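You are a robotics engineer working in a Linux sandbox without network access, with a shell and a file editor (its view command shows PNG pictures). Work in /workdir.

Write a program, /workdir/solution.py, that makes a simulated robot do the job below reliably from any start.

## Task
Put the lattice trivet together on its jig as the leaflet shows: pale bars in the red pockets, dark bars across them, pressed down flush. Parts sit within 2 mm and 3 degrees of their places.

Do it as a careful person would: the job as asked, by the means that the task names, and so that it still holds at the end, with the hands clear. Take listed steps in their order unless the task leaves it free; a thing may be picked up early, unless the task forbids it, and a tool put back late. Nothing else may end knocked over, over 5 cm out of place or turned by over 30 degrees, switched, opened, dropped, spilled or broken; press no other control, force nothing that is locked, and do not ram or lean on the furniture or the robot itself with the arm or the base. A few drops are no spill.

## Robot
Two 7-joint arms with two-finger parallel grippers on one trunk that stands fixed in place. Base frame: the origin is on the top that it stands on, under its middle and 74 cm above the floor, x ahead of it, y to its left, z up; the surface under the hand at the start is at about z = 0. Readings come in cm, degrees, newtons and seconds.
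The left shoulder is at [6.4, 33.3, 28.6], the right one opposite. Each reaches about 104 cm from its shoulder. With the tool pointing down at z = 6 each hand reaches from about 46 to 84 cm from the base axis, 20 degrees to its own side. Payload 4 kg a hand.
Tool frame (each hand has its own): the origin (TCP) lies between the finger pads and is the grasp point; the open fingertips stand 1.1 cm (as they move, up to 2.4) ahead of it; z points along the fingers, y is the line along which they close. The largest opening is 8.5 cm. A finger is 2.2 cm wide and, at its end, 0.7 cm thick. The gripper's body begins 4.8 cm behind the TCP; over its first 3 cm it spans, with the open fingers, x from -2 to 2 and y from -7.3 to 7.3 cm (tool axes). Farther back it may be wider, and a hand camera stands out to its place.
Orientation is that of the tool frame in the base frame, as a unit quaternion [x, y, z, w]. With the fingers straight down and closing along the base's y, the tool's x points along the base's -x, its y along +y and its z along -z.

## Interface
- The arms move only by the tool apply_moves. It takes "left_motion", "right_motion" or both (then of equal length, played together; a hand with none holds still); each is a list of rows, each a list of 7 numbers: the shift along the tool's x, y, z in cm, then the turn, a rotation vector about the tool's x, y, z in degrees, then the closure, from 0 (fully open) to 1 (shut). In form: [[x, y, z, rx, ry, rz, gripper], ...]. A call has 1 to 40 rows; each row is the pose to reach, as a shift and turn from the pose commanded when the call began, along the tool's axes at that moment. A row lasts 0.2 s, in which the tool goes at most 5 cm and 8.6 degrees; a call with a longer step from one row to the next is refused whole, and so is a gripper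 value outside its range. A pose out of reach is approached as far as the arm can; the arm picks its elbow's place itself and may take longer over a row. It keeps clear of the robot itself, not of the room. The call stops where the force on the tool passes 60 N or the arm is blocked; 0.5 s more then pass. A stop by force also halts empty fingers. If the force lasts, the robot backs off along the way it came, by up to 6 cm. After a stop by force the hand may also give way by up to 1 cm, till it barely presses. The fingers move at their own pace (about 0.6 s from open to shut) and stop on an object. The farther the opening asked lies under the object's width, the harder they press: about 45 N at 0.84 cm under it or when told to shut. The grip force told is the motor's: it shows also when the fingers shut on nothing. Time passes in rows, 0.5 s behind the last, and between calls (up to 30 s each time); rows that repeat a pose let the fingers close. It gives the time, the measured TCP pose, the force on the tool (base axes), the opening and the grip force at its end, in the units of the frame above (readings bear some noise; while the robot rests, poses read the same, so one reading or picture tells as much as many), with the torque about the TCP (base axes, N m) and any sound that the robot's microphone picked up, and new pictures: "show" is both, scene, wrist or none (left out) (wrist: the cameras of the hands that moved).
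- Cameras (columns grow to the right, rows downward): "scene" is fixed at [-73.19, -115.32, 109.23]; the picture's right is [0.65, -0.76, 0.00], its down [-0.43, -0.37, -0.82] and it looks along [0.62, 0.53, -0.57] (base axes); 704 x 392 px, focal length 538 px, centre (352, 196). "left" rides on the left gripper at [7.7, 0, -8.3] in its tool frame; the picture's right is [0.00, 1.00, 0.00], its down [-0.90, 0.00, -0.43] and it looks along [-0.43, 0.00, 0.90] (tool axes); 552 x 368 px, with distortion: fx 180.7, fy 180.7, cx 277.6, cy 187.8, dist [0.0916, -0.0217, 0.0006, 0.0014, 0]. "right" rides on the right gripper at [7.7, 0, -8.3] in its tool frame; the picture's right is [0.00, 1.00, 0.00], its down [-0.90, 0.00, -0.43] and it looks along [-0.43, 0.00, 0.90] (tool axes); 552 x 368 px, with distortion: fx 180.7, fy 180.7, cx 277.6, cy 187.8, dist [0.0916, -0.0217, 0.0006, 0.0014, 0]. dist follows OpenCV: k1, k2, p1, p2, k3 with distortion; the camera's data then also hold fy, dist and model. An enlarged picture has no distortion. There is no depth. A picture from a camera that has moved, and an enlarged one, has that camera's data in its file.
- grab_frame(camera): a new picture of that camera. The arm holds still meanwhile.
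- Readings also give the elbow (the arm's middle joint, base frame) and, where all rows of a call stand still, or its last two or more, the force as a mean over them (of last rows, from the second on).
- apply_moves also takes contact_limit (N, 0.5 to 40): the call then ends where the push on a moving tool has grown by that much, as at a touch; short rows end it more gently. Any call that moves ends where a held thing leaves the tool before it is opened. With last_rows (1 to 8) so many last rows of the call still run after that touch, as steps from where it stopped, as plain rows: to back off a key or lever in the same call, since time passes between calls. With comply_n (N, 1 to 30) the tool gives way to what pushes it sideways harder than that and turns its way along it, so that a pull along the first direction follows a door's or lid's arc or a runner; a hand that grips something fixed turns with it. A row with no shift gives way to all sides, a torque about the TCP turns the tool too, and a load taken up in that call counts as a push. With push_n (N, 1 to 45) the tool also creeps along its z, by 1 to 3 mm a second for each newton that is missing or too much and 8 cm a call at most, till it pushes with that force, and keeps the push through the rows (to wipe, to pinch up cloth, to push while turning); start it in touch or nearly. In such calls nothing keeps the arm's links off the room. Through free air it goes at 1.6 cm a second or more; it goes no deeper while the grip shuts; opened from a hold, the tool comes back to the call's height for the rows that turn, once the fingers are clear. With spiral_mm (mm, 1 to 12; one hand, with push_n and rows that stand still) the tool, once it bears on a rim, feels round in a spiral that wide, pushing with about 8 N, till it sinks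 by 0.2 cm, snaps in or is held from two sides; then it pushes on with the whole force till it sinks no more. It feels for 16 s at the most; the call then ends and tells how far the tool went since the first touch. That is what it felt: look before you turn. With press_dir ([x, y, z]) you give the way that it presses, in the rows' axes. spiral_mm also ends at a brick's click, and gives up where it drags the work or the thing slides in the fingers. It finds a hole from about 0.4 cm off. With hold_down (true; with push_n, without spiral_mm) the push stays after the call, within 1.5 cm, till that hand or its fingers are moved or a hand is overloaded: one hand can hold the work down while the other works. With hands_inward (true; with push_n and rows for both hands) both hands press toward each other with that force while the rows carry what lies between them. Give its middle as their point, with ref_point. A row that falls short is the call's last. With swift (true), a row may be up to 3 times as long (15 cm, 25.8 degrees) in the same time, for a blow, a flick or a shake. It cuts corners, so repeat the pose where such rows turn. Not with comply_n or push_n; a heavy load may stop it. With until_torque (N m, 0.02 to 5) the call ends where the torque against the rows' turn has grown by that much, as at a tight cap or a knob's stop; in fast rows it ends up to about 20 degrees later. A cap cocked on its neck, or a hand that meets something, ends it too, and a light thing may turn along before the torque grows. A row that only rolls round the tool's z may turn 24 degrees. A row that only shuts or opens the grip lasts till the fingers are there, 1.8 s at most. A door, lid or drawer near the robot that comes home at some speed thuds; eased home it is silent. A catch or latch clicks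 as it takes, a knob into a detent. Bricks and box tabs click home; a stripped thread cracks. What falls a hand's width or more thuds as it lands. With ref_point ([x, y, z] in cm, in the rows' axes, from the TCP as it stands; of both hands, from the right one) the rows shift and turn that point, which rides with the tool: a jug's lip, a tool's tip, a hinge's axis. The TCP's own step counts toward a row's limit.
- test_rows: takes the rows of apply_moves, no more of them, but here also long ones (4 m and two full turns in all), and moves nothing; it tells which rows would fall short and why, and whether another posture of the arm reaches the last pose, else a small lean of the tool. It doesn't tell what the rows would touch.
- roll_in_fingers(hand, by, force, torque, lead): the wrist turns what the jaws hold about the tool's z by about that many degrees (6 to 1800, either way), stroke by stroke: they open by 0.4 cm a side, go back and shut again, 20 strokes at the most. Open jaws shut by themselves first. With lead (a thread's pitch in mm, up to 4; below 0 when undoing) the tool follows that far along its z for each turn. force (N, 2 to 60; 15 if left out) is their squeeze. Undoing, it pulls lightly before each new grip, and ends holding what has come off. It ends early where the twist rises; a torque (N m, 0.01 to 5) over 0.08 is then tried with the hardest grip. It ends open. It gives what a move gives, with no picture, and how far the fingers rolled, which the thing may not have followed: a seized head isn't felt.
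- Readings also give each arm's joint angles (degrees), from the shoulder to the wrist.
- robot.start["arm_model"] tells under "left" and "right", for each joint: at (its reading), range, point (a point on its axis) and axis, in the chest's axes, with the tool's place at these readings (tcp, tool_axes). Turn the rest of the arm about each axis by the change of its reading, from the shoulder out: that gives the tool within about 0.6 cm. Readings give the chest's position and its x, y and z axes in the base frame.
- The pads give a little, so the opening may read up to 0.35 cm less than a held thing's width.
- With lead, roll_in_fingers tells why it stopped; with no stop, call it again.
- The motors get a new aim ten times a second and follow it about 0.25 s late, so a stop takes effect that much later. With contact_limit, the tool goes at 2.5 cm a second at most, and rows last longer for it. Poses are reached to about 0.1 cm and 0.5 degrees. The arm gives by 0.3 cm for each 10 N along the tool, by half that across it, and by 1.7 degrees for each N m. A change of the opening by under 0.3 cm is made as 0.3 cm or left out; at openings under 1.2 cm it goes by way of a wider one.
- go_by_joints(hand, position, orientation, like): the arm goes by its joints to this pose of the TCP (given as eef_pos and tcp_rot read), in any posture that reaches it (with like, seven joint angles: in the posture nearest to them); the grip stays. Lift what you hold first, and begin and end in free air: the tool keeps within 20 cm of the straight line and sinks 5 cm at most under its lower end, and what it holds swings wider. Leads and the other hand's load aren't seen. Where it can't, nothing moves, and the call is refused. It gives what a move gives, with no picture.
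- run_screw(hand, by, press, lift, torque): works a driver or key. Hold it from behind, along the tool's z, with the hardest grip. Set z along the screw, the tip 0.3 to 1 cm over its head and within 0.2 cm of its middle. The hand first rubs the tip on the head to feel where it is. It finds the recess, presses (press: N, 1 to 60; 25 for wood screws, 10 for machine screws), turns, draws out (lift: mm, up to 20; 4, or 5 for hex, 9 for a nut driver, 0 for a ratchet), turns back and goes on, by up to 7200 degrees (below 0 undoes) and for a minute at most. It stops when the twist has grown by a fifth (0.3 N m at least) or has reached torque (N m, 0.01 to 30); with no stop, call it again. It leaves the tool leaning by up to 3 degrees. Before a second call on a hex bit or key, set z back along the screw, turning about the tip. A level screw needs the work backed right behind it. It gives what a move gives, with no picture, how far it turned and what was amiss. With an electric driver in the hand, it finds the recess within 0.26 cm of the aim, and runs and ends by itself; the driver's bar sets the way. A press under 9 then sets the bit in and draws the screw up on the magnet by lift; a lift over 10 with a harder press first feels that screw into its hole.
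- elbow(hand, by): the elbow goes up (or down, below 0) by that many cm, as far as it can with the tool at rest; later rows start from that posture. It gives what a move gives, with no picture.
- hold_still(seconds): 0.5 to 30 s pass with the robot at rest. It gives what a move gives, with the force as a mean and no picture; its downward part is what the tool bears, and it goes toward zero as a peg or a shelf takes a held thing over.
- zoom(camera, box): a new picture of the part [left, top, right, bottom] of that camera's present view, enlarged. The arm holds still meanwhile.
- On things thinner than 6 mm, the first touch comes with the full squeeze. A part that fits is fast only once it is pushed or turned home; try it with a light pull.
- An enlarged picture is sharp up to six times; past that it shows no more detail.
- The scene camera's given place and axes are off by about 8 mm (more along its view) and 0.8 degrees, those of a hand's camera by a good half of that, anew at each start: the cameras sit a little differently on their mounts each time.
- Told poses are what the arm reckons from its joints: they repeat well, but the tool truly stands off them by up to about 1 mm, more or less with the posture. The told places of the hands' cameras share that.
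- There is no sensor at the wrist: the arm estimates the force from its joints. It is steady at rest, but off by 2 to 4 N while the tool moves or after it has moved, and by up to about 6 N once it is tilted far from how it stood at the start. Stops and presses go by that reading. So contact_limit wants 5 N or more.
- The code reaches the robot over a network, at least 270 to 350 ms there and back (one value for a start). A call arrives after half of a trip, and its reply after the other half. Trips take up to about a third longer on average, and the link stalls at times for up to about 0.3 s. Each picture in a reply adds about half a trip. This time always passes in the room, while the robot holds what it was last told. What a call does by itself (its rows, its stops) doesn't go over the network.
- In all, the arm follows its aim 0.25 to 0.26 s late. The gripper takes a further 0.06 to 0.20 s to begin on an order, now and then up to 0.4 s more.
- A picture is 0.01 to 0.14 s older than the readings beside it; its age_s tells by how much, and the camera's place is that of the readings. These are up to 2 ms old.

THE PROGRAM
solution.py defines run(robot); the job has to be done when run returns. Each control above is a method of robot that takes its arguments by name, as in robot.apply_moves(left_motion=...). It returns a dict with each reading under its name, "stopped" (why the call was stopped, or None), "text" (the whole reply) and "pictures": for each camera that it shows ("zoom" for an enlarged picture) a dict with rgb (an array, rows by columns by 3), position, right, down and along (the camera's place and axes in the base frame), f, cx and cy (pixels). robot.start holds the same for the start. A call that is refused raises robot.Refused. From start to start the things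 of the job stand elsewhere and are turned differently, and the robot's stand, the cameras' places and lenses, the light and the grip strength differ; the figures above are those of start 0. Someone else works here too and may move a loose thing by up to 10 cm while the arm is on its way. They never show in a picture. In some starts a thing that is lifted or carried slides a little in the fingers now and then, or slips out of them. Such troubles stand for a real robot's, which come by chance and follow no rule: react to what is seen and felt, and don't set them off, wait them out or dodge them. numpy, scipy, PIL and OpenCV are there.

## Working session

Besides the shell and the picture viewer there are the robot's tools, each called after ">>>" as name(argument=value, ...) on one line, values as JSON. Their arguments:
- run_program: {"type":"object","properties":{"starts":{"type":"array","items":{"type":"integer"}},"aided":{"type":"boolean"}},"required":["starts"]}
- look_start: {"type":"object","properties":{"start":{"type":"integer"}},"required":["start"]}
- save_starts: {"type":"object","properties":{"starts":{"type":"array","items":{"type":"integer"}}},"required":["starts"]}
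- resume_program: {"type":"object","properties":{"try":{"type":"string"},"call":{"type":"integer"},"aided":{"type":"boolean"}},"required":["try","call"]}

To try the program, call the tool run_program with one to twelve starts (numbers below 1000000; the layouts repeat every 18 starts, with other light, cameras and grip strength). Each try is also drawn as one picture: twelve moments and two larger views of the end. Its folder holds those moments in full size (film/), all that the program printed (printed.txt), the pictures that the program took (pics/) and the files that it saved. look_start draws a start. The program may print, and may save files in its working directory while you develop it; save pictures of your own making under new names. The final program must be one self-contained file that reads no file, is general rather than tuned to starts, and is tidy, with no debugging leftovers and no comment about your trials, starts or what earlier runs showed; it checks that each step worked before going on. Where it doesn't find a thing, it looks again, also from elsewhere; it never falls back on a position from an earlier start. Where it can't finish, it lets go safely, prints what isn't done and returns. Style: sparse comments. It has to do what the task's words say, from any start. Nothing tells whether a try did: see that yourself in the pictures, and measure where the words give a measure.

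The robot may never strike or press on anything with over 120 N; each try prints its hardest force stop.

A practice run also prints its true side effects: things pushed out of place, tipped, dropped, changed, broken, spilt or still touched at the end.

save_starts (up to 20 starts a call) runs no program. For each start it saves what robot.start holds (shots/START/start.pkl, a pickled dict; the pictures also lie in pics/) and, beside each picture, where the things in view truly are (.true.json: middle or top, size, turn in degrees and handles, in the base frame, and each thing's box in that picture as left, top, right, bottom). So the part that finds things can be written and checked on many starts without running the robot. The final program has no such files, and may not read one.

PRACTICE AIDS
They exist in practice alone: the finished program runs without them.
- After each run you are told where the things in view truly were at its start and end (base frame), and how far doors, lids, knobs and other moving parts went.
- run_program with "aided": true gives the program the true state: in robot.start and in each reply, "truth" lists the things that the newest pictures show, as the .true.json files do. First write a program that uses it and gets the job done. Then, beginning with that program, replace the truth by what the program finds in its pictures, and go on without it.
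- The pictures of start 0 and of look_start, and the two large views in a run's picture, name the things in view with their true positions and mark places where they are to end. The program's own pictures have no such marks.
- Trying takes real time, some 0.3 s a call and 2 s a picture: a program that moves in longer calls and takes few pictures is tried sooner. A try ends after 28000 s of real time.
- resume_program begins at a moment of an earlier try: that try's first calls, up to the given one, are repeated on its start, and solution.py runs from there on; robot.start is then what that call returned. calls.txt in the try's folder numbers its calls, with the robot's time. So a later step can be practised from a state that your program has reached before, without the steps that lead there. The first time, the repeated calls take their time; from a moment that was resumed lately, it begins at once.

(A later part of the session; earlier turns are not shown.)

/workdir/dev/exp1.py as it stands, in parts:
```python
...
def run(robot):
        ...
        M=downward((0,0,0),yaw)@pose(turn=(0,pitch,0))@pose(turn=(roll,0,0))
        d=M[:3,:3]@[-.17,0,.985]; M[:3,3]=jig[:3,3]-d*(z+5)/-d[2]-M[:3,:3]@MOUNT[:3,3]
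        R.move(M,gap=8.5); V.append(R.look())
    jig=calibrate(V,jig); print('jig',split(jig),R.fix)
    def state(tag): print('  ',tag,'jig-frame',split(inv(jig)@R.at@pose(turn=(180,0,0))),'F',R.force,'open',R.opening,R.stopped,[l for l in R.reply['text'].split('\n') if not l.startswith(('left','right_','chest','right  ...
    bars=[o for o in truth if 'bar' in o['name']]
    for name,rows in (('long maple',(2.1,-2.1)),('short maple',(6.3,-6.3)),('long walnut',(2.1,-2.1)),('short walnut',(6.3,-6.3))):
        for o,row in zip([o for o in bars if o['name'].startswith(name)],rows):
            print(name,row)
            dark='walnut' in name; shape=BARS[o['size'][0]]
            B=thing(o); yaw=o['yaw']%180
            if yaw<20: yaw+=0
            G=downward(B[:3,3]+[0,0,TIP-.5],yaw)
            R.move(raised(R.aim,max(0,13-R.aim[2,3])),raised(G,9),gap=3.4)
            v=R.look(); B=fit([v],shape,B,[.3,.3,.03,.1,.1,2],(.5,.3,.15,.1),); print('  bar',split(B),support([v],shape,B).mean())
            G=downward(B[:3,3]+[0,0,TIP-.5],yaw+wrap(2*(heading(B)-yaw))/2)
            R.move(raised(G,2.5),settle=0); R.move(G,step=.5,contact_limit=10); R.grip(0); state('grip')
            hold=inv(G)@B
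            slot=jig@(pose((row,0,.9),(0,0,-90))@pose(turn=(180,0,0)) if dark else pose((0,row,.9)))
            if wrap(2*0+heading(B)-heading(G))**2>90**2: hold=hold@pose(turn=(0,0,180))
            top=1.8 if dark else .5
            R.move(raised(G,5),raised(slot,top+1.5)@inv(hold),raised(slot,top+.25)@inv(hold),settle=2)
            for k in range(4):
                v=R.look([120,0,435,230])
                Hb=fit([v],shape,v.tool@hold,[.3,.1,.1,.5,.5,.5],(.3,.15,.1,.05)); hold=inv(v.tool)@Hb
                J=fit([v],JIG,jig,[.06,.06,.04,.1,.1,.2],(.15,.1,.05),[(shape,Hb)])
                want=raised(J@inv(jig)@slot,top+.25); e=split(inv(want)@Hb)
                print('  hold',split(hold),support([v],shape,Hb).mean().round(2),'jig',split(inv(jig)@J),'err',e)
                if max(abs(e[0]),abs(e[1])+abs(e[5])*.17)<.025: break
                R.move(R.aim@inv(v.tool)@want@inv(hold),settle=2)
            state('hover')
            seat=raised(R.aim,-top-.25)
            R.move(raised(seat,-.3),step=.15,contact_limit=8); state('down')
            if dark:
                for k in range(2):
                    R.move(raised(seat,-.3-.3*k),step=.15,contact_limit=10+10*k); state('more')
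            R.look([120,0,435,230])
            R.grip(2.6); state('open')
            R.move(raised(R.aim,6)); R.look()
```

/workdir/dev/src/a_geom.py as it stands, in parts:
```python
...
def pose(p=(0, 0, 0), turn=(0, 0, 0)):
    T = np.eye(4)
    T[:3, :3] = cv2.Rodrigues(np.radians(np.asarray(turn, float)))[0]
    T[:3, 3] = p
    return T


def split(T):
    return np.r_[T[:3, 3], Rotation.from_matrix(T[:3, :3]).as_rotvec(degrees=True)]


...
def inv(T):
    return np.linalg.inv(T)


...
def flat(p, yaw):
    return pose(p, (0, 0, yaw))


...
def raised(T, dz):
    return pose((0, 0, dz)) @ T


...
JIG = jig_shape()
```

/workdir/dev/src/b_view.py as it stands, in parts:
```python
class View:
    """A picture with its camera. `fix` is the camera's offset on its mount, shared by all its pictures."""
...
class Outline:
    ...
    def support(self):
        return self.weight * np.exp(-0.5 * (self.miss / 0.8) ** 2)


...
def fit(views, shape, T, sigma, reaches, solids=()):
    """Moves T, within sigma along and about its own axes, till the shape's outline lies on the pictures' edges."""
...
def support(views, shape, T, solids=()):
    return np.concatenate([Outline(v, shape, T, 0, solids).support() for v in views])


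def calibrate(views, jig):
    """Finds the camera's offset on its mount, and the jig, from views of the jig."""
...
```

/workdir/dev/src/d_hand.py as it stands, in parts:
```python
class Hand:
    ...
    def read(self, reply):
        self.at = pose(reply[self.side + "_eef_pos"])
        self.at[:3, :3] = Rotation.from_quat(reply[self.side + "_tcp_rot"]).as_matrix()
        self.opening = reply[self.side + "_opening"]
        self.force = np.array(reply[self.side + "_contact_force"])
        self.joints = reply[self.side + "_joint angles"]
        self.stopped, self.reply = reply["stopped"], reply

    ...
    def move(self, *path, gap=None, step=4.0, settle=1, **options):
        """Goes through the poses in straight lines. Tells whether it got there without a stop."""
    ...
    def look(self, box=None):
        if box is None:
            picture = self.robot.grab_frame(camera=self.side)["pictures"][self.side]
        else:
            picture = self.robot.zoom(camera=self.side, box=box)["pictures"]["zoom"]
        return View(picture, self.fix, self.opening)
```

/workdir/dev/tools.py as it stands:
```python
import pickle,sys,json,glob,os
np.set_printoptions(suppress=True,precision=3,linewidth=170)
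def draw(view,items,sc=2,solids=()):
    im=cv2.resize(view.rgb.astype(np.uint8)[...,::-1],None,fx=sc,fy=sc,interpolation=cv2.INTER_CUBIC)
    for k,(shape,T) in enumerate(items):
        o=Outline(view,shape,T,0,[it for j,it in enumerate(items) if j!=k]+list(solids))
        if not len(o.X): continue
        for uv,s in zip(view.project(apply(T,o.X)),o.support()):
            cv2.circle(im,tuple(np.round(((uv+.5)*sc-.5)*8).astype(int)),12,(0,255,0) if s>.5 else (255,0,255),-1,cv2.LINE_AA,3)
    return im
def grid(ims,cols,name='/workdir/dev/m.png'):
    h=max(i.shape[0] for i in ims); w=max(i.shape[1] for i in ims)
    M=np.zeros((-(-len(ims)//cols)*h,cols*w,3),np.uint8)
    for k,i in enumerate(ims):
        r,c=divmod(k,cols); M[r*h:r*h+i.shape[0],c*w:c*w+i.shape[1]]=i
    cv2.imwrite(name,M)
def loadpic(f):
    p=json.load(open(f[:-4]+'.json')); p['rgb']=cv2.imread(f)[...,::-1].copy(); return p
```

View /workdir/runs/007_start7/film.png

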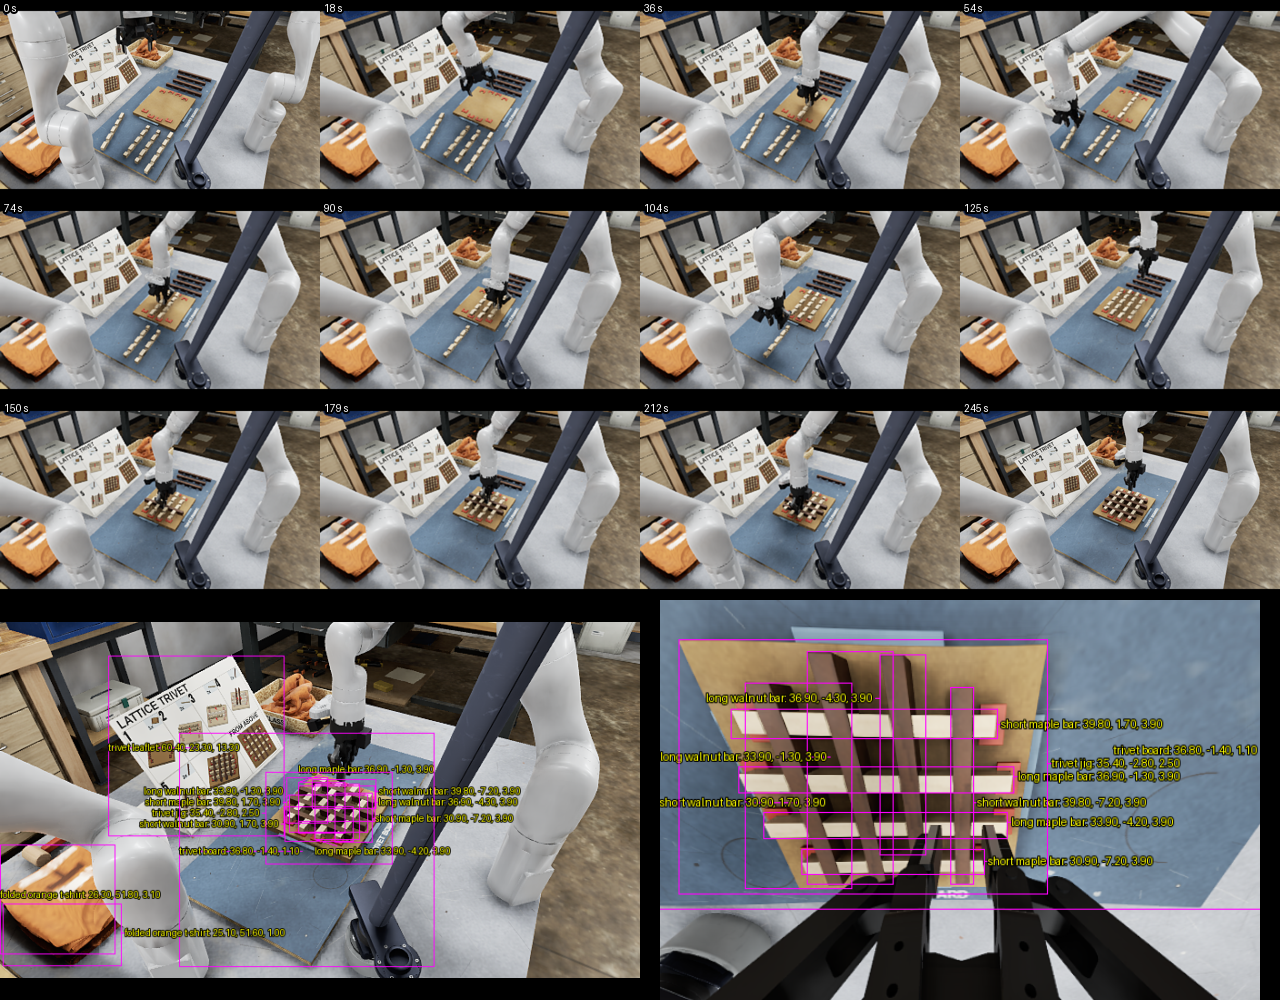

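```bash
cd /workdir; python3 - <<'E'
s=open('dev/exp1.py').read()
a=s.index("            for k in range(4):\n                v=R.look([120"); b=s.index("            R.look([120,0,435,230])\n            R.grip")
s=s[:a]+'''            h0=hold
            v=R.look([120,0,435,230])
            Hb=fit([v],shape,v.tool@hold,[.3,.1,.03,.1,.05,.3],(.3,.15,.1,.05)); hold=inv(v.tool)@Hb
            J=fit([v],JIG,jig,[.06,.06,.04,.1,.1,.2],(.15,.1,.05),[(shape,Hb)])
            S=J@inv(jig)@slot; off=R.at@inv(v.tool)
            seat=off@S@inv(hold)
            def rep(tag):
                e=split(inv(S)@inv(off)@R.at@hold); e[2]*=-1 if dark else 1
                print('   ',tag,e.round(2),R.force,R.reply['right_ft_torque'],R.reply['clock'],(R.stopped or '')[:150 if 'spiral' in tag else 0],[l for l in R.reply['text'].split('\\n') if not l.startswith(('left','right_','chest','right joints','clock','stopped'))])
            trials=[(0,0,0)]
            if row==2.1: trials=[(0,.05,0),(0,-.05,0),(0,.1,0),(0,-.1,0),(.1,0,0),(-.1,0,0),(0,0,.5),(0,0,-.5),(.1,.1,0),(-.15,.15,0),(0,.2,0),(.2,0,0),(0,0,1),(0,0,0)]
            if row==-2.1: trials=[(0,.1,0),(0,-.15,0),(.15,0,0),(0,0,.7),(.1,.1,0),(-.15,.15,.3),(0,0,0)]
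            for dx,dy,da in trials:
                print('  trial',dx,dy,da)
                T=seat@pose((dx,dy,0),(0,0,da))
                R.move(raised(T,top+.25),step=.5,settle=2); rep('hover')
                R.move(raised(T,-.3),step=.15,contact_limit=8); rep('down')
                if R.at[2,3]-seat[2,3]>.12:
                    if row==2.1:
                        R.read(robot.apply_moves(right_motion=[[0,0,0,0,0,0,1]]*2,push_n=10,spiral_mm=3)); R.aim=R.at; rep('spiral')
                    else:
                        z=R.at[2,3]-seat[2,3]
                        path=[raised(T,z-.15-.006*k)@pose((r*np.cos(k*.8),r*np.sin(k*.8),0),(0,0,3*r*np.sin(k*1.9))) for k in range(36) for r in [min(.06+.008*k,.25)]]
                        R.move(*path,settle=0); rep('wiggle')
                        R.move(raised(T,-.3),step=.15,contact_limit=8); rep('down')
'''+s[b:]
s=s.replace("            print(name,row)\n","            print(name,row)\n            if name=='short walnut': continue\n")
open('dev/exp2.py','w').write(s)
E
cat dev/src/a_geom.py dev/src/b_view.py dev/src/d_hand.py dev/exp2.py > solution.py
```

```text
(no output)
```

>>> run_program(starts=[17], aided=true)

```text
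start 17: the program ran to its end; ended at 612 s after 204 calls; force stops 0; side effects: none; picture: runs/008_start17/film.png
truly, at the start (base frame, cm): short maple bar middle [14.6, 10.4, 2.3], turned -45.0 degrees; long maple bar middle [11.0, 6.7, 2.3], turned -45.0 degrees; long maple bar middle [20.2, 24.0, 2.3], turned 166.0 degrees; short maple bar middle [18.3, 14.1, 2.3], turned -45.0 degrees; short walnut bar middle [49.3, -19.6, 2.3], turned 45.0 degrees; long walnut bar middle [45.6, -15.9, 2.3], turned 45.0 degrees; long walnut bar middle [56.6, -26.9, 2.3], turned 45.0 degrees; short walnut bar middle [53.0, -23.3, 2.3], turned 45.0 degrees; trivet leaflet middle [63.4, 20.8, 13.3], turned -59.0 degrees; trivet jig middle [35.4, -2.8, 2.5], turned -45.0 degrees; trivet board middle [36.8, -1.4, 1.1], turned -45.0 degrees
truly, at the end (base frame, cm): short maple bar middle [14.6, 10.4, 2.3], turned -44.0 degrees; long maple bar middle [13.0, 8.8, 2.3], turned -46.0 degrees; long maple bar middle [37.0, -1.1, 4.1], turned 135.0 degrees; short maple bar middle [40.6, 1.1, 4.0], turned -40.0 degrees; short walnut bar middle [49.3, -19.6, 2.3], turned 45.0 degrees; long walnut bar middle [33.6, -1.6, 4.8], turned 46.0 degrees; long walnut bar middle [36.6, -4.4, 4.9], turned 46.0 degrees; short walnut bar middle [53.0, -23.2, 2.3], turned 45.0 degrees; trivet jig middle [35.3, -2.8, 2.5], turned -45.0 degrees; trivet board middle [36.8, -1.4, 1.1], turned -45.0 degrees; trivet leaflet middle [63.4, 20.8, 13.3], turned -59.0 degrees; folded orange t-shirt middle [26.3, 51.8, 3.1], turned 136.0 degrees; folded orange t-shirt middle [25.1, 51.6, 1.0], turned 134.0 degrees
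13 -0.03  0.39 -0.2 ] [ 0.4  1.2 -0.6] [-0.06, 0.06, -0.16] 524.0  []
    down [ 0.02 -0.16  1.22  0.03  0.55 -0.2 ] [-0.1  0.4  1.2] [0.0, 0.05, 0.14] 526.7  []
    wiggle [-0.07  0.04  1.2  -0.11 -0.01  0.06] [0.1 1.3 6.4] [-0.13, -0.13, 0.13] 534.7  []
    down [ 0.07 -0.01  1.19 -0.1   0.25  0.06] [ 0.3 -0.3  0.9] [0.17, -0.01, 0.01] 536.3  []
  trial 0.15 0 0
    hover [ 0.12  0.02  1.99 -0.16  0.09  0.06] [-1.5  0.  -0.9] [-0.06, -0.24, -0.16] 537.9  []
    down [ 0.11  0.    0.94 -0.08 -0.37  0.06] [-1.   1.2  0.3] [-0.14, -0.23, 0.0] 541.0  []
    wiggle [ 0.06  0.01  0.79  0.21  0.12 -0.35] [0.2 3.4 4.5] [-0.21, -0.03, 0.08] 549.0  []
    down [ 0.03 -0.01  0.79  0.36  0.06 -0.56] [-0.8  2.6  2. ] [-0.06, -0.09, 0.06] 550.8  []
  trial 0 0 0.7
    hover [-0.14  0.05  2.   -0.37  0.01  0.93] [-0.9  0.5  0. ] [-0.21, -0.11, -0.1] 552.6  []
    down [-0.15  0.07  1.64 -0.43 -0.14  0.93] [ 0.  -0.5  1.1] [-0.01, 0.08, 0.0] 554.6  []
    wiggle [-0.16  0.23  1.36 -0.12  0.61  0.78] [ 2.  -0.1  2.2] [-0.13, -0.22, 0.01] 562.6  []
    down [-0.23  0.23  0.81 -0.25  0.31  1.04] [ 1.9 -0.8  1.4] [-0.05, 0.07, -0.08] 564.8  []
  trial 0.1 0.1 0
    hover [ 0.16  0.05  2.    0.04 -0.07 -0.05] [ 2.4 -1.1 -1.2] [-0.16, -0.09, -0.19] 566.6  []
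    down [ 0.28  0.16  0.81  0.12  0.33 -0.09] [ 0.1 -1.8  1.6] [-0.05, -0.26, 0.02] 569.7  []
    wiggle [ 0.01  0.16  0.77 -0.01  0.03 -0.09] [ 2.4 -0.7  6.7] [-0.1, -0.29, -0.22] 577.7  []
    down [ 0.03  0.18  0.77 -0.01  0.03 -0.09] [-0.6  0.4  1.1] [-0.21, -0.15, -0.01] 579.3  []
  trial -0.15 0.15 0.3
    hover [-0.21  0.16  2.01 -0.07 -0.12  0.31] [-0.1  0.5 -2. ] [-0.05, -0.04, -0.23] 581.1  []
    down [-0.16  0.2   0.77 -0.11 -0.01  0.42] [-0.4  0.4  0.5] [-0.12, -0.09, 0.07] 584.2  []
    wiggle [-0.28  0.2   0.78 -0.1   0.25  0.06] [3.  0.9 5.2] [-0.02, 0.27, -0.02] 592.2  []
    down [-0.35  0.21  0.78  0.01  0.29  0.06] [1.8 0.4 0.2] [-0.02, 0.05, -0.03] 593.8  []
  trial 0 0 0
    hover [-0.15  0.04  1.92 -0.19 -0.42  0.31] [ 1.2 -1.6 -1.3] [-0.21, -0.32, -0.12] 595.6  []
    down [-0.11  0.15  0.81 -0.2   0.2   0.31] [ 1.3 -2.   0. ] [-0.08, -0.18, -0.06] 598.8  []
    wiggle [-0.06  0.15  0.76  0.08 -0.18 -0.2 ] [ 5.2 -2.2  4.6] [-0.12, 0.08, -0.3] 606.8  []
    down [-0.04  0.18  0.77 -0.07 -0.12 -0.2 ] [ 0.7 -0.9  0.5] [-0.01, 0.04, -0.05] 608.3  []
   open jig-frame [ -2.119   0.012   3.545   0.117   0.048 -89.664] F [-0.2  0.4  0.9] open 2.59 None ['clock: 610.4']
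short walnut 6.3
short walnut -6.3
```

```bash
cd /workdir; cut -c1-330 runs/008_start17/printed.txt | head -120
```

```text
jig [ 35.219  -2.824   3.085   0.001   0.    135.82 ] [-0.105  0.029  0.823 -0.011 -0.119 -0.163]
long maple 2.1
  bar [ 11.071   7.032   2.308  -0.001  -0.003 -44.439] 0.682675529195043
   grip jig-frame [24.178  9.727  2.405 -0.044  0.107 -0.487] F [-0.8  0.7  0.5] open 0.0 None ['clock: 28.6']
  trial 0 0.05 0
    hover [ 0.04 -0.11  0.71  0.56  0.08  0.33] [-1.1  0.2 -0.3] [0.09, -0.11, 0.01] 33.5  []
    down [ 0.01 -0.08 -0.38  0.66  0.12  0.33] [-0.4  0.2  0.7] [0.04, 0.01, 0.11] 36.1  []
  trial 0 -0.05 0
    hover [0.01 0.04 0.69 0.56 0.08 0.33] [-0.8  0.5 -0.8] [-0.04, -0.09, -0.11] 37.9  []
    down [ 0.01  0.06 -0.34  0.66  0.12  0.33] [-0.6  0.4  1.4] [0.05, -0.08, 0.17] 40.3  []
  trial 0 0.1 0
    hover [ 0.04 -0.12  0.73  0.56  0.08  0.33] [-1.4  1.6 -0.3] [-0.26, -0.23, -0.05] 42.1  []
    down [ 0.04 -0.12 -0.32  0.66  0.12  0.33] [-0.2 -0.1  1. ] [0.08, -0.01, 0.1] 44.8  []
  trial 0 -0.1 0
    hover [0.01 0.03 0.68 0.56 0.08 0.33] [-0.9  0.8 -1.1] [-0.05, -0.13, -0.2] 46.6  []
    down [ 0.04  0.09 -0.32  0.56  0.08  0.33] [-1.3  0.1  1.1] [0.08, -0.12, 0.15] 49.2  []
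  trial 0.1 0 0
    hover [ 0.14 -0.04  0.73  0.56  0.08  0.33] [-0.9  0.5 -0.6] [-0.03, -0.15, -0.2] 51.0  []
    down [ 0.13 -0.04 -0.38  0.66  0.12  0.33] [-0.8 -0.1  1.6] [-0.05, 0.02, 0.08] 53.6  []
  trial -0.1 0 0
    hover [-0.13 -0.02  0.7   0.56  0.08  0.33] [-1.  -0.4 -0.4] [0.0, 0.01, -0.12] 55.4  []
    down [-0.08 -0.01 -0.35  0.66  0.12  0.33] [-1.1  1.2  0.7] [-0.1, -0.15, 0.15] 57.8  []
  trial 0 0 0.5
    hover [ 0.07 -0.04  0.65  0.56  0.08 -0.14] [-1.5  0.7 -0.8] [-0.03, -0.21, -0.22] 59.6  []
    down [ 0.05  0.03 -0.38  0.66  0.12 -0.14] [-0.1 -0.1  0.8] [0.15, 0.02, 0.12] 62.0  []
  trial 0 0 -0.5
    hover [ 0.06 -0.05  0.71  0.56  0.08  0.59] [-0.9  0.3 -1.5] [-0.05, -0.05, -0.19] 63.8  []
    down [ 0.03  0.01 -0.37  0.56  0.08  0.59] [0.3 0.2 0.8] [-0.03, 0.14, 0.06] 66.2  []
  trial 0.1 0.1 0
    hover [ 0.11 -0.19  0.73  0.41  0.14  0.12] [-1.9 -0.2 -0.9] [0.13, -0.28, -0.07] 68.0  []
    down [ 0.09 -0.12 -0.42  0.41  0.14  0.12] [-0.8  0.1  0.3] [0.02, 0.0, 0.05] 70.4  []
  trial -0.15 0.15 0
    hover [-0.11 -0.19  0.72  0.41  0.14  0.12] [-1.3 -0.3 -0.4] [0.02, -0.22, -0.01] 72.2  []
    down [-0.12 -0.18 -0.42  0.41  0.14  0.12] [-0.1  0.8  0.8] [-0.09, 0.0, 0.13] 74.6  []
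  trial 0 0.2 0
    hover [ 0.01 -0.23  0.67  0.41  0.14  0.12] [-1.2  0.6 -0.9] [-0.03, -0.16, -0.04] 76.4  []
    down [ 0.   -0.25 -0.41  0.41  0.14  0.12] [-0.9  0.6  0.8] [-0.03, -0.18, 0.08] 79.0  []
  trial 0.2 0 0
    hover [0.25 0.   0.68 0.41 0.14 0.12] [-0.9 -0.2 -0.9] [0.13, -0.08, -0.2] 80.8  []
    down [ 0.27 -0.03 -0.34  0.41  0.14  0.12] [-0.3  0.6  0.9] [-0.12, 0.05, 0.11] 83.5  []
  trial 0 0 1
    hover [ 0.06 -0.08  0.73  0.41  0.14 -0.86] [-1.   0.3 -0.8] [0.02, -0.08, -0.13] 85.3  []
    down [ 0.01 -0.01 -0.38  0.56  0.08 -0.86] [-0.2 -0.2  1.4] [0.12, -0.04, 0.2] 87.7  []
  trial 0 0 0
    hover [ 0.07 -0.05  0.65  0.56  0.08  0.12] [-0.8 -0.2 -0.7] [-0.06, -0.07, -0.23] 89.5  []
    down [ 0.04  0.   -0.33  0.56  0.08  0.12] [-1.1 -0.1  0.9] [0.1, -0.17, 0.26] 91.9  []
   open jig-frame [-0.128  2.296  2.525  0.467  0.067  0.386] F [-1.1 -0.1  1. ] open 2.59 None ['clock: 94.1']
long maple -2.1
  bar [ 20.16   24.407   2.308   0.001   0.    166.937] 0.6321784106308853
   grip jig-frame [29.9   -8.975  0.945  0.473  0.068 31.436] F [-0.6  0.7  1.7] open 1.41 None ['clock: 104.1']
  trial 0 0.1 0
    hover [ 0.05 -0.14  0.66  0.54 -0.1   0.28] [-1.3  0.2  0. ] [-0.03, -0.01, 0.06] 109.4  []
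    down [ 0.06 -0.14  0.38  0.54 -0.1   0.32] [-0.5  1.2  2.1] [-0.27, -0.13, 0.03] 111.4  []
    wiggle [-0.07 -0.34  0.37 -0.41  0.14  0.17] [-2.2  2.4  5.5] [-0.02, -0.04, -0.13] 119.5  []
    down [-0.09 -0.36  0.37 -0.46  0.24  0.17] [-1.1 -0.4 -0.4] [0.14, -0.15, -0.09] 121.2  []
  trial 0 -0.15 0
    hover [ 0.03  0.14  0.74 -0.14 -0.25  0.17] [-0.5  0.3 -0.5] [0.13, -0.15, -0.05] 122.8  []
    down [ 0.01  0.15  0.37 -0.12  0.01  0.17] [-1.   1.   0.6] [0.04, -0.15, 0.04] 124.8  []
    wiggle [-0.02 -0.05  0.37 -0.22 -0.03 -0.08] [-2.4  2.5  7.1] [-0.19, -0.31, -0.2] 132.8  []
    down [-0.03 -0.04  0.37 -0.33 -0.08  0.07] [-1.   0.7 12.9] [-0.17, -0.27, -0.21] 134.4  []
  trial 0.15 0 0
    hover [ 0.14  0.    0.73 -0.07 -0.1   0.02] [-1.   0.9 -1.6] [-0.15, -0.22, -0.07] 136.2  []
    down [ 0.15 -0.04  0.34 -0.07 -0.1   0.02] [-1.1  0.5  1.8] [0.01, -0.2, 0.01] 138.2  []
    wiggle [ 0.   -0.18  0.35 -0.26  0.07  0.17] [-2.4  2.   5.9] [-0.13, -0.06, 0.1] 146.2  []
    down [-0.   -0.18  0.34 -0.37  0.03  0.17] [ 0.   0.5 11.1] [-0.09, -0.01, -0.08] 147.9  []
  trial 0 0 0.7
    hover [-0.03  0.09  0.75  0.14 -0.01 -0.91] [ 0.2  1.5 -1. ] [-0.13, 0.2, -0.01] 149.7  []
    down [-0.01  0.04  0.36  0.14 -0.01 -0.91] [-0.4  1.1  1.1] [-0.05, 0.01, 0.01] 151.8  []
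    wiggle [-0.18 -0.26  0.31 -0.48 -0.01 -0.34] [-2.3  2.1  6.1] [-0.12, -0.13, 0.03] 159.8  []
    down [-0.2  -0.26  0.31 -0.11  0.01 -0.45] [-0.3  0.1  1.5] [-0.1, -0.14, 0.04] 161.6  []
  trial 0.1 0.1 0
    hover [ 0.11 -0.05  0.75 -0.12  0.01 -0.08] [ 0.5 -0.3  0. ] [0.18, 0.12, -0.05] 163.2  []
    down [ 0.09 -0.12  0.34 -0.12  0.01 -0.08] [-0.5 -0.5  1.1] [-0.07, 0.01, 0.06] 165.3  []
    wiggle [ 0.28 -0.21  0.08 -0.2  -0.39  0.32] [-4.7  4.6  1.7] [0.19, 0.0, -0.03] 173.3  []
    down [ 0.29 -0.19  0.07 -0.14 -0.25  0.32] [-2.8  1.2  8.2] [0.21, 0.09, -0.01] 174.9  []
  trial -0.15 0.15 0.3
    hover [ 0.27 -0.12  0.59  0.12 -0.88  0.28] [-2.3  4.5 -3.3] [0.44, 0.28, 0.11] 176.8  []
    down [ 0.3  -0.19  0.09  0.14 -0.01  0.17] [-0.9  0.7  1.8] [0.08, 0.02, 0.02] 178.9  []
  trial 0 0 0
    hover [ 0.26 -0.07  0.63  0.03 -0.67  0.53] [-2.6  3.7 -2.9] [0.41, 0.06, 0.15] 180.6  []
    down [ 0.29 -0.12  0.08 -0.26  0.07  0.28] [-0.7  1.3  0.7] [-0.1, 0.04, 0.22] 182.8  []
   open jig-frame [ 0.06  -1.886  2.875 -0.299  0.127  0.237] F [-0.4  0.6  0.6] open 2.59 None ['clock: 184.9']
short maple 6.3
  bar [ 14.681  10.747   2.307  -0.002  -0.004 -44.432] 0.6518890777698995
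   grip jig-frame [24.168  4.558  2.535  0.255 -0.019 -0.337] F [ 0.1 -0.3  2.5] open 0.0 None ['clock: 194.7']
  trial 0 0 0
    hover [ 0.01  0.08  0.77 -0.    0.12 -0.23] [-2.   1.6  0.7] [-0.33, -0.23, 0.07] 207.1  []
    down [-0.06 -0.02 -0.3  -0.    0.12 -0.23] [-2.   0.3  1.6] [-0.13, -0.24, -0.01] 209.7  []
   open jig-frame [-0.04   6.467  2.455 -0.107 -0.042 -0.125] F [-1.9  0.4  1.6] open 2.59 None ['clock: 212.0']
short maple -6.3
  bar [ 18.332  14.46    2.31   -0.002  -0.004 -44.413] 0.6198844794667742
   grip jig-frame [24.15  -0.647  1.115 -0.043  0.107 -0.231] F [-0.5  1.5  0.6] open 1.41 None ['clock: 222.1']
  trial 0 0 0
    hover [-0.02  0.04  0.82  0.09  0.06 -0.18] [-1.2  1.2 -0.2] [-0.11, -0.07, 0.05] 227.2  []
    down [ 0.03  0.04  0.44  0.2   0.1  -0.18] [-0.4  1.6  1.6] [-0.2, -0.02, 0.19] 229.2  []
    wiggle [-0.19 -0.34  0.34 -0.57  0.16 -0.18] [-0.7  3.6  5.5] [-0.17, -0.14, -0.53] 237.2  []
    down [-0.14 -0.32  0.14 -0.76  0.33 -0.28] [2.5 0.5 9.2] [-0.27, -0.15, -0.05] 239.0  []
   open jig-frame [-0.428 -6.306  2.905 -0.896  0.379 -0.487] F [-0.3  0.9  0.5] open 2.59 None ['clock: 241.5']
long walnut 2.1
  bar [  45.852  -15.876    2.306 -165.904  -69.816    0.001] 0.8612719452268222
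   grip jig-frame [-16.76    1.877   1.126  -0.071  -0.165 -89.919] F [-0.9  0.8  0.6] open 1.41 None ['clock: 252.4']
  trial 0 0.05 0
    hover [-0.    0.12  2.04  0.16  0.19  0.17] [-0.6  0.2  1.3] [0.05, -0.25, 0.19] 257.2  []
    down [ 0.06  0.18  1.42 -0.11  0.83 -0.24] [-0.4  0.2  0.4] [-0.05, -0.04, 0.08] 259.6  []
    spiral [0.06 0.88 1.06 0.38 2.03 0.53] [-0.2  2.4 -1. ] [-0.34, 0.04, -0.07] 269.5 stopped in row 2 (right hand): it sank and bears again, or is held from two sides; the commanded pose is now the measured one ['the right tool went since the first touch: [0.5, -0.64, -0.3]']
  trial 0 -0.05 0
    hover [-0.02 -0.04  2.05  0.05  0.15 -0.19] [-0.1  0.6 -0.6] [0.21, -0.06, -0.03] 271.3  []
    down [ 0.06 -0.04  1.27 -0.1   0.21  0.17] [-0.2  0.4  1.7] [0.01, -0.05, 0.07] 273.8  []
    spiral [ 0.6   0.44  0.8  -0.29  1.25 -0.24] [ 1.  -0.6  7.6] [-0.28, -0.09, 0.03] 291.2  ['the right tool went since the first touch: [0.66, 0.03, -0.42]']
  trial 0 0.1 0
    hover [-0.06 -0.03  1.69  0.16  0.19 -0.19] [ 0.3  1.4 -0.4] [-0.14, 0.04, -0.09] 293.0  []
    down [ 0.02 -0.04  0.82  0.24  0.6   0.17] [-0.7  0.9  1.3] [0.07, -0.11, 0.02] 295.6  []
    spiral [ 0.02  0.32  0.77 -0.26  0.01 -1.11] [-1.1 -0.4  0. ] [-0.15, -0.25, -0.07] 311.9 stopped in row 2 (right hand): it sank and bears again, or is held from two sides; the commanded pose is now the measured one ['the right tool went since the first touch: [0.2, -0.24, -0.04]']
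  trial 0 -0.1 0
    hover [ 0.04  0.01  2.03 -0.22 -0.09 -0.09] [ 2.5 -2.8 -2.3] [-0.13, -0.03, -0.21] 313.6  []
    down [ 0.11  0.23  0.78 -0.2   0.16  0.28] [ 0.9 -0.1  0.6] [-0.22, 0.17, -0.09] 316.8  []
    spiral [-0.16  0.4   0.7  -0.08  0.46 -0.7 ] [ 3.1 -0.1  9.2] [0.0, 0.15, -0.14] 334.2  ['the right tool went since the first touch: [-0.11, -0.35, -0.03]']
  trial 0.1 0 0
    hover [-0.22  0.08  1.61 -0.34 -0.39  1.04] [ 1.  -2.2 -1.5] [-0.23, -0.31, -0.11] 336.0  []
    down [-0.08  0.17  0.76 -0.52  0.03  1.4 ] [ 0.5 -2.1  1.3] [-0.14, -0.18, 0.08] 338.7  []
```

View /workdir/runs/008_start17/film.png

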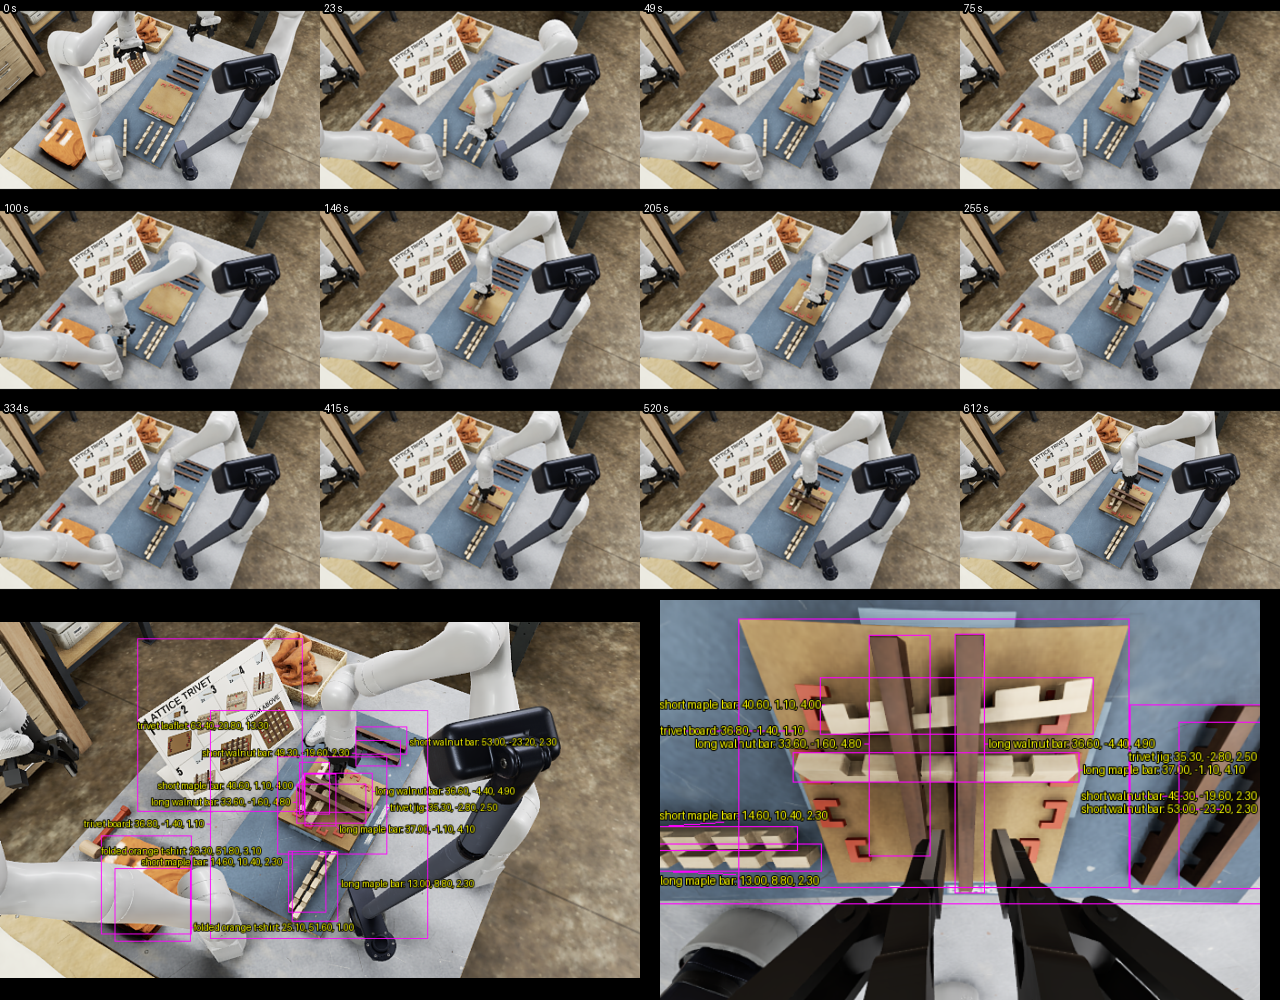

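```bash
cd /workdir; cat > dev/t2.py <<'E'
for f in ('src/a_geom.py','src/b_view.py','tools.py'): exec(open('/workdir/dev/'+f).read())
fs=sorted(glob.glob('runs/008_start17/pics/*right.png')); print(fs)
fix=np.zeros(6); V=[View(loadpic(f),fix,8.5) for f in fs[1:5]]
print([(v.f,v.centre,v.dist) for v in V[:1]])
j0=flat((35.355,-2.828,3),135)
a=[draw(v,[(JIG,j0)],1.3) for v in V]
jig=calibrate(V,flat((35.4,-2.8,3),135)); print(split(jig),fix,support(V,JIG,jig).mean())
b=[draw(v,[(JIG,jig)],1.3) for v in V]
grid([a[0],b[0],a[1],b[1],a[2],b[2]],2)
E
python3 dev/t2.py
```

```text
['runs/008_start17/pics/000_right.png', 'runs/008_start17/pics/004_right.png', 'runs/008_start17/pics/007_right.png', 'runs/008_start17/pics/009_right.png', 'runs/008_start17/pics/012_right.png', 'runs/008_start17/pics/015_right.png', 'runs/008_start17/pics/063_right.png', 'runs/008_start17/pics/065_right.png', 'runs/008_start17/pics/106_right.png', 'runs/008_start17/pics/108_right.png', 'runs/008_start17/pics/122_right.png', 'runs/008_start17/pics/125_right.png', 'runs/008_start17/pics/140_right.png', 'runs/008_start17/pics/142_right.png', 'runs/008_start17/pics/205_right.png', 'runs/008_start17/pics/207_right.png', 'runs/008_start17/pics/248_right.png']
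[(180.7, array([277.1, 187.3]), [0.0916, -0.0217, 0.0006, 0.0014, 0])]
[ 35.219  -2.824   3.085   0.001   0.    135.82 ] [-0.105  0.029  0.823 -0.011 -0.119 -0.163] 0.39544770665761625
```

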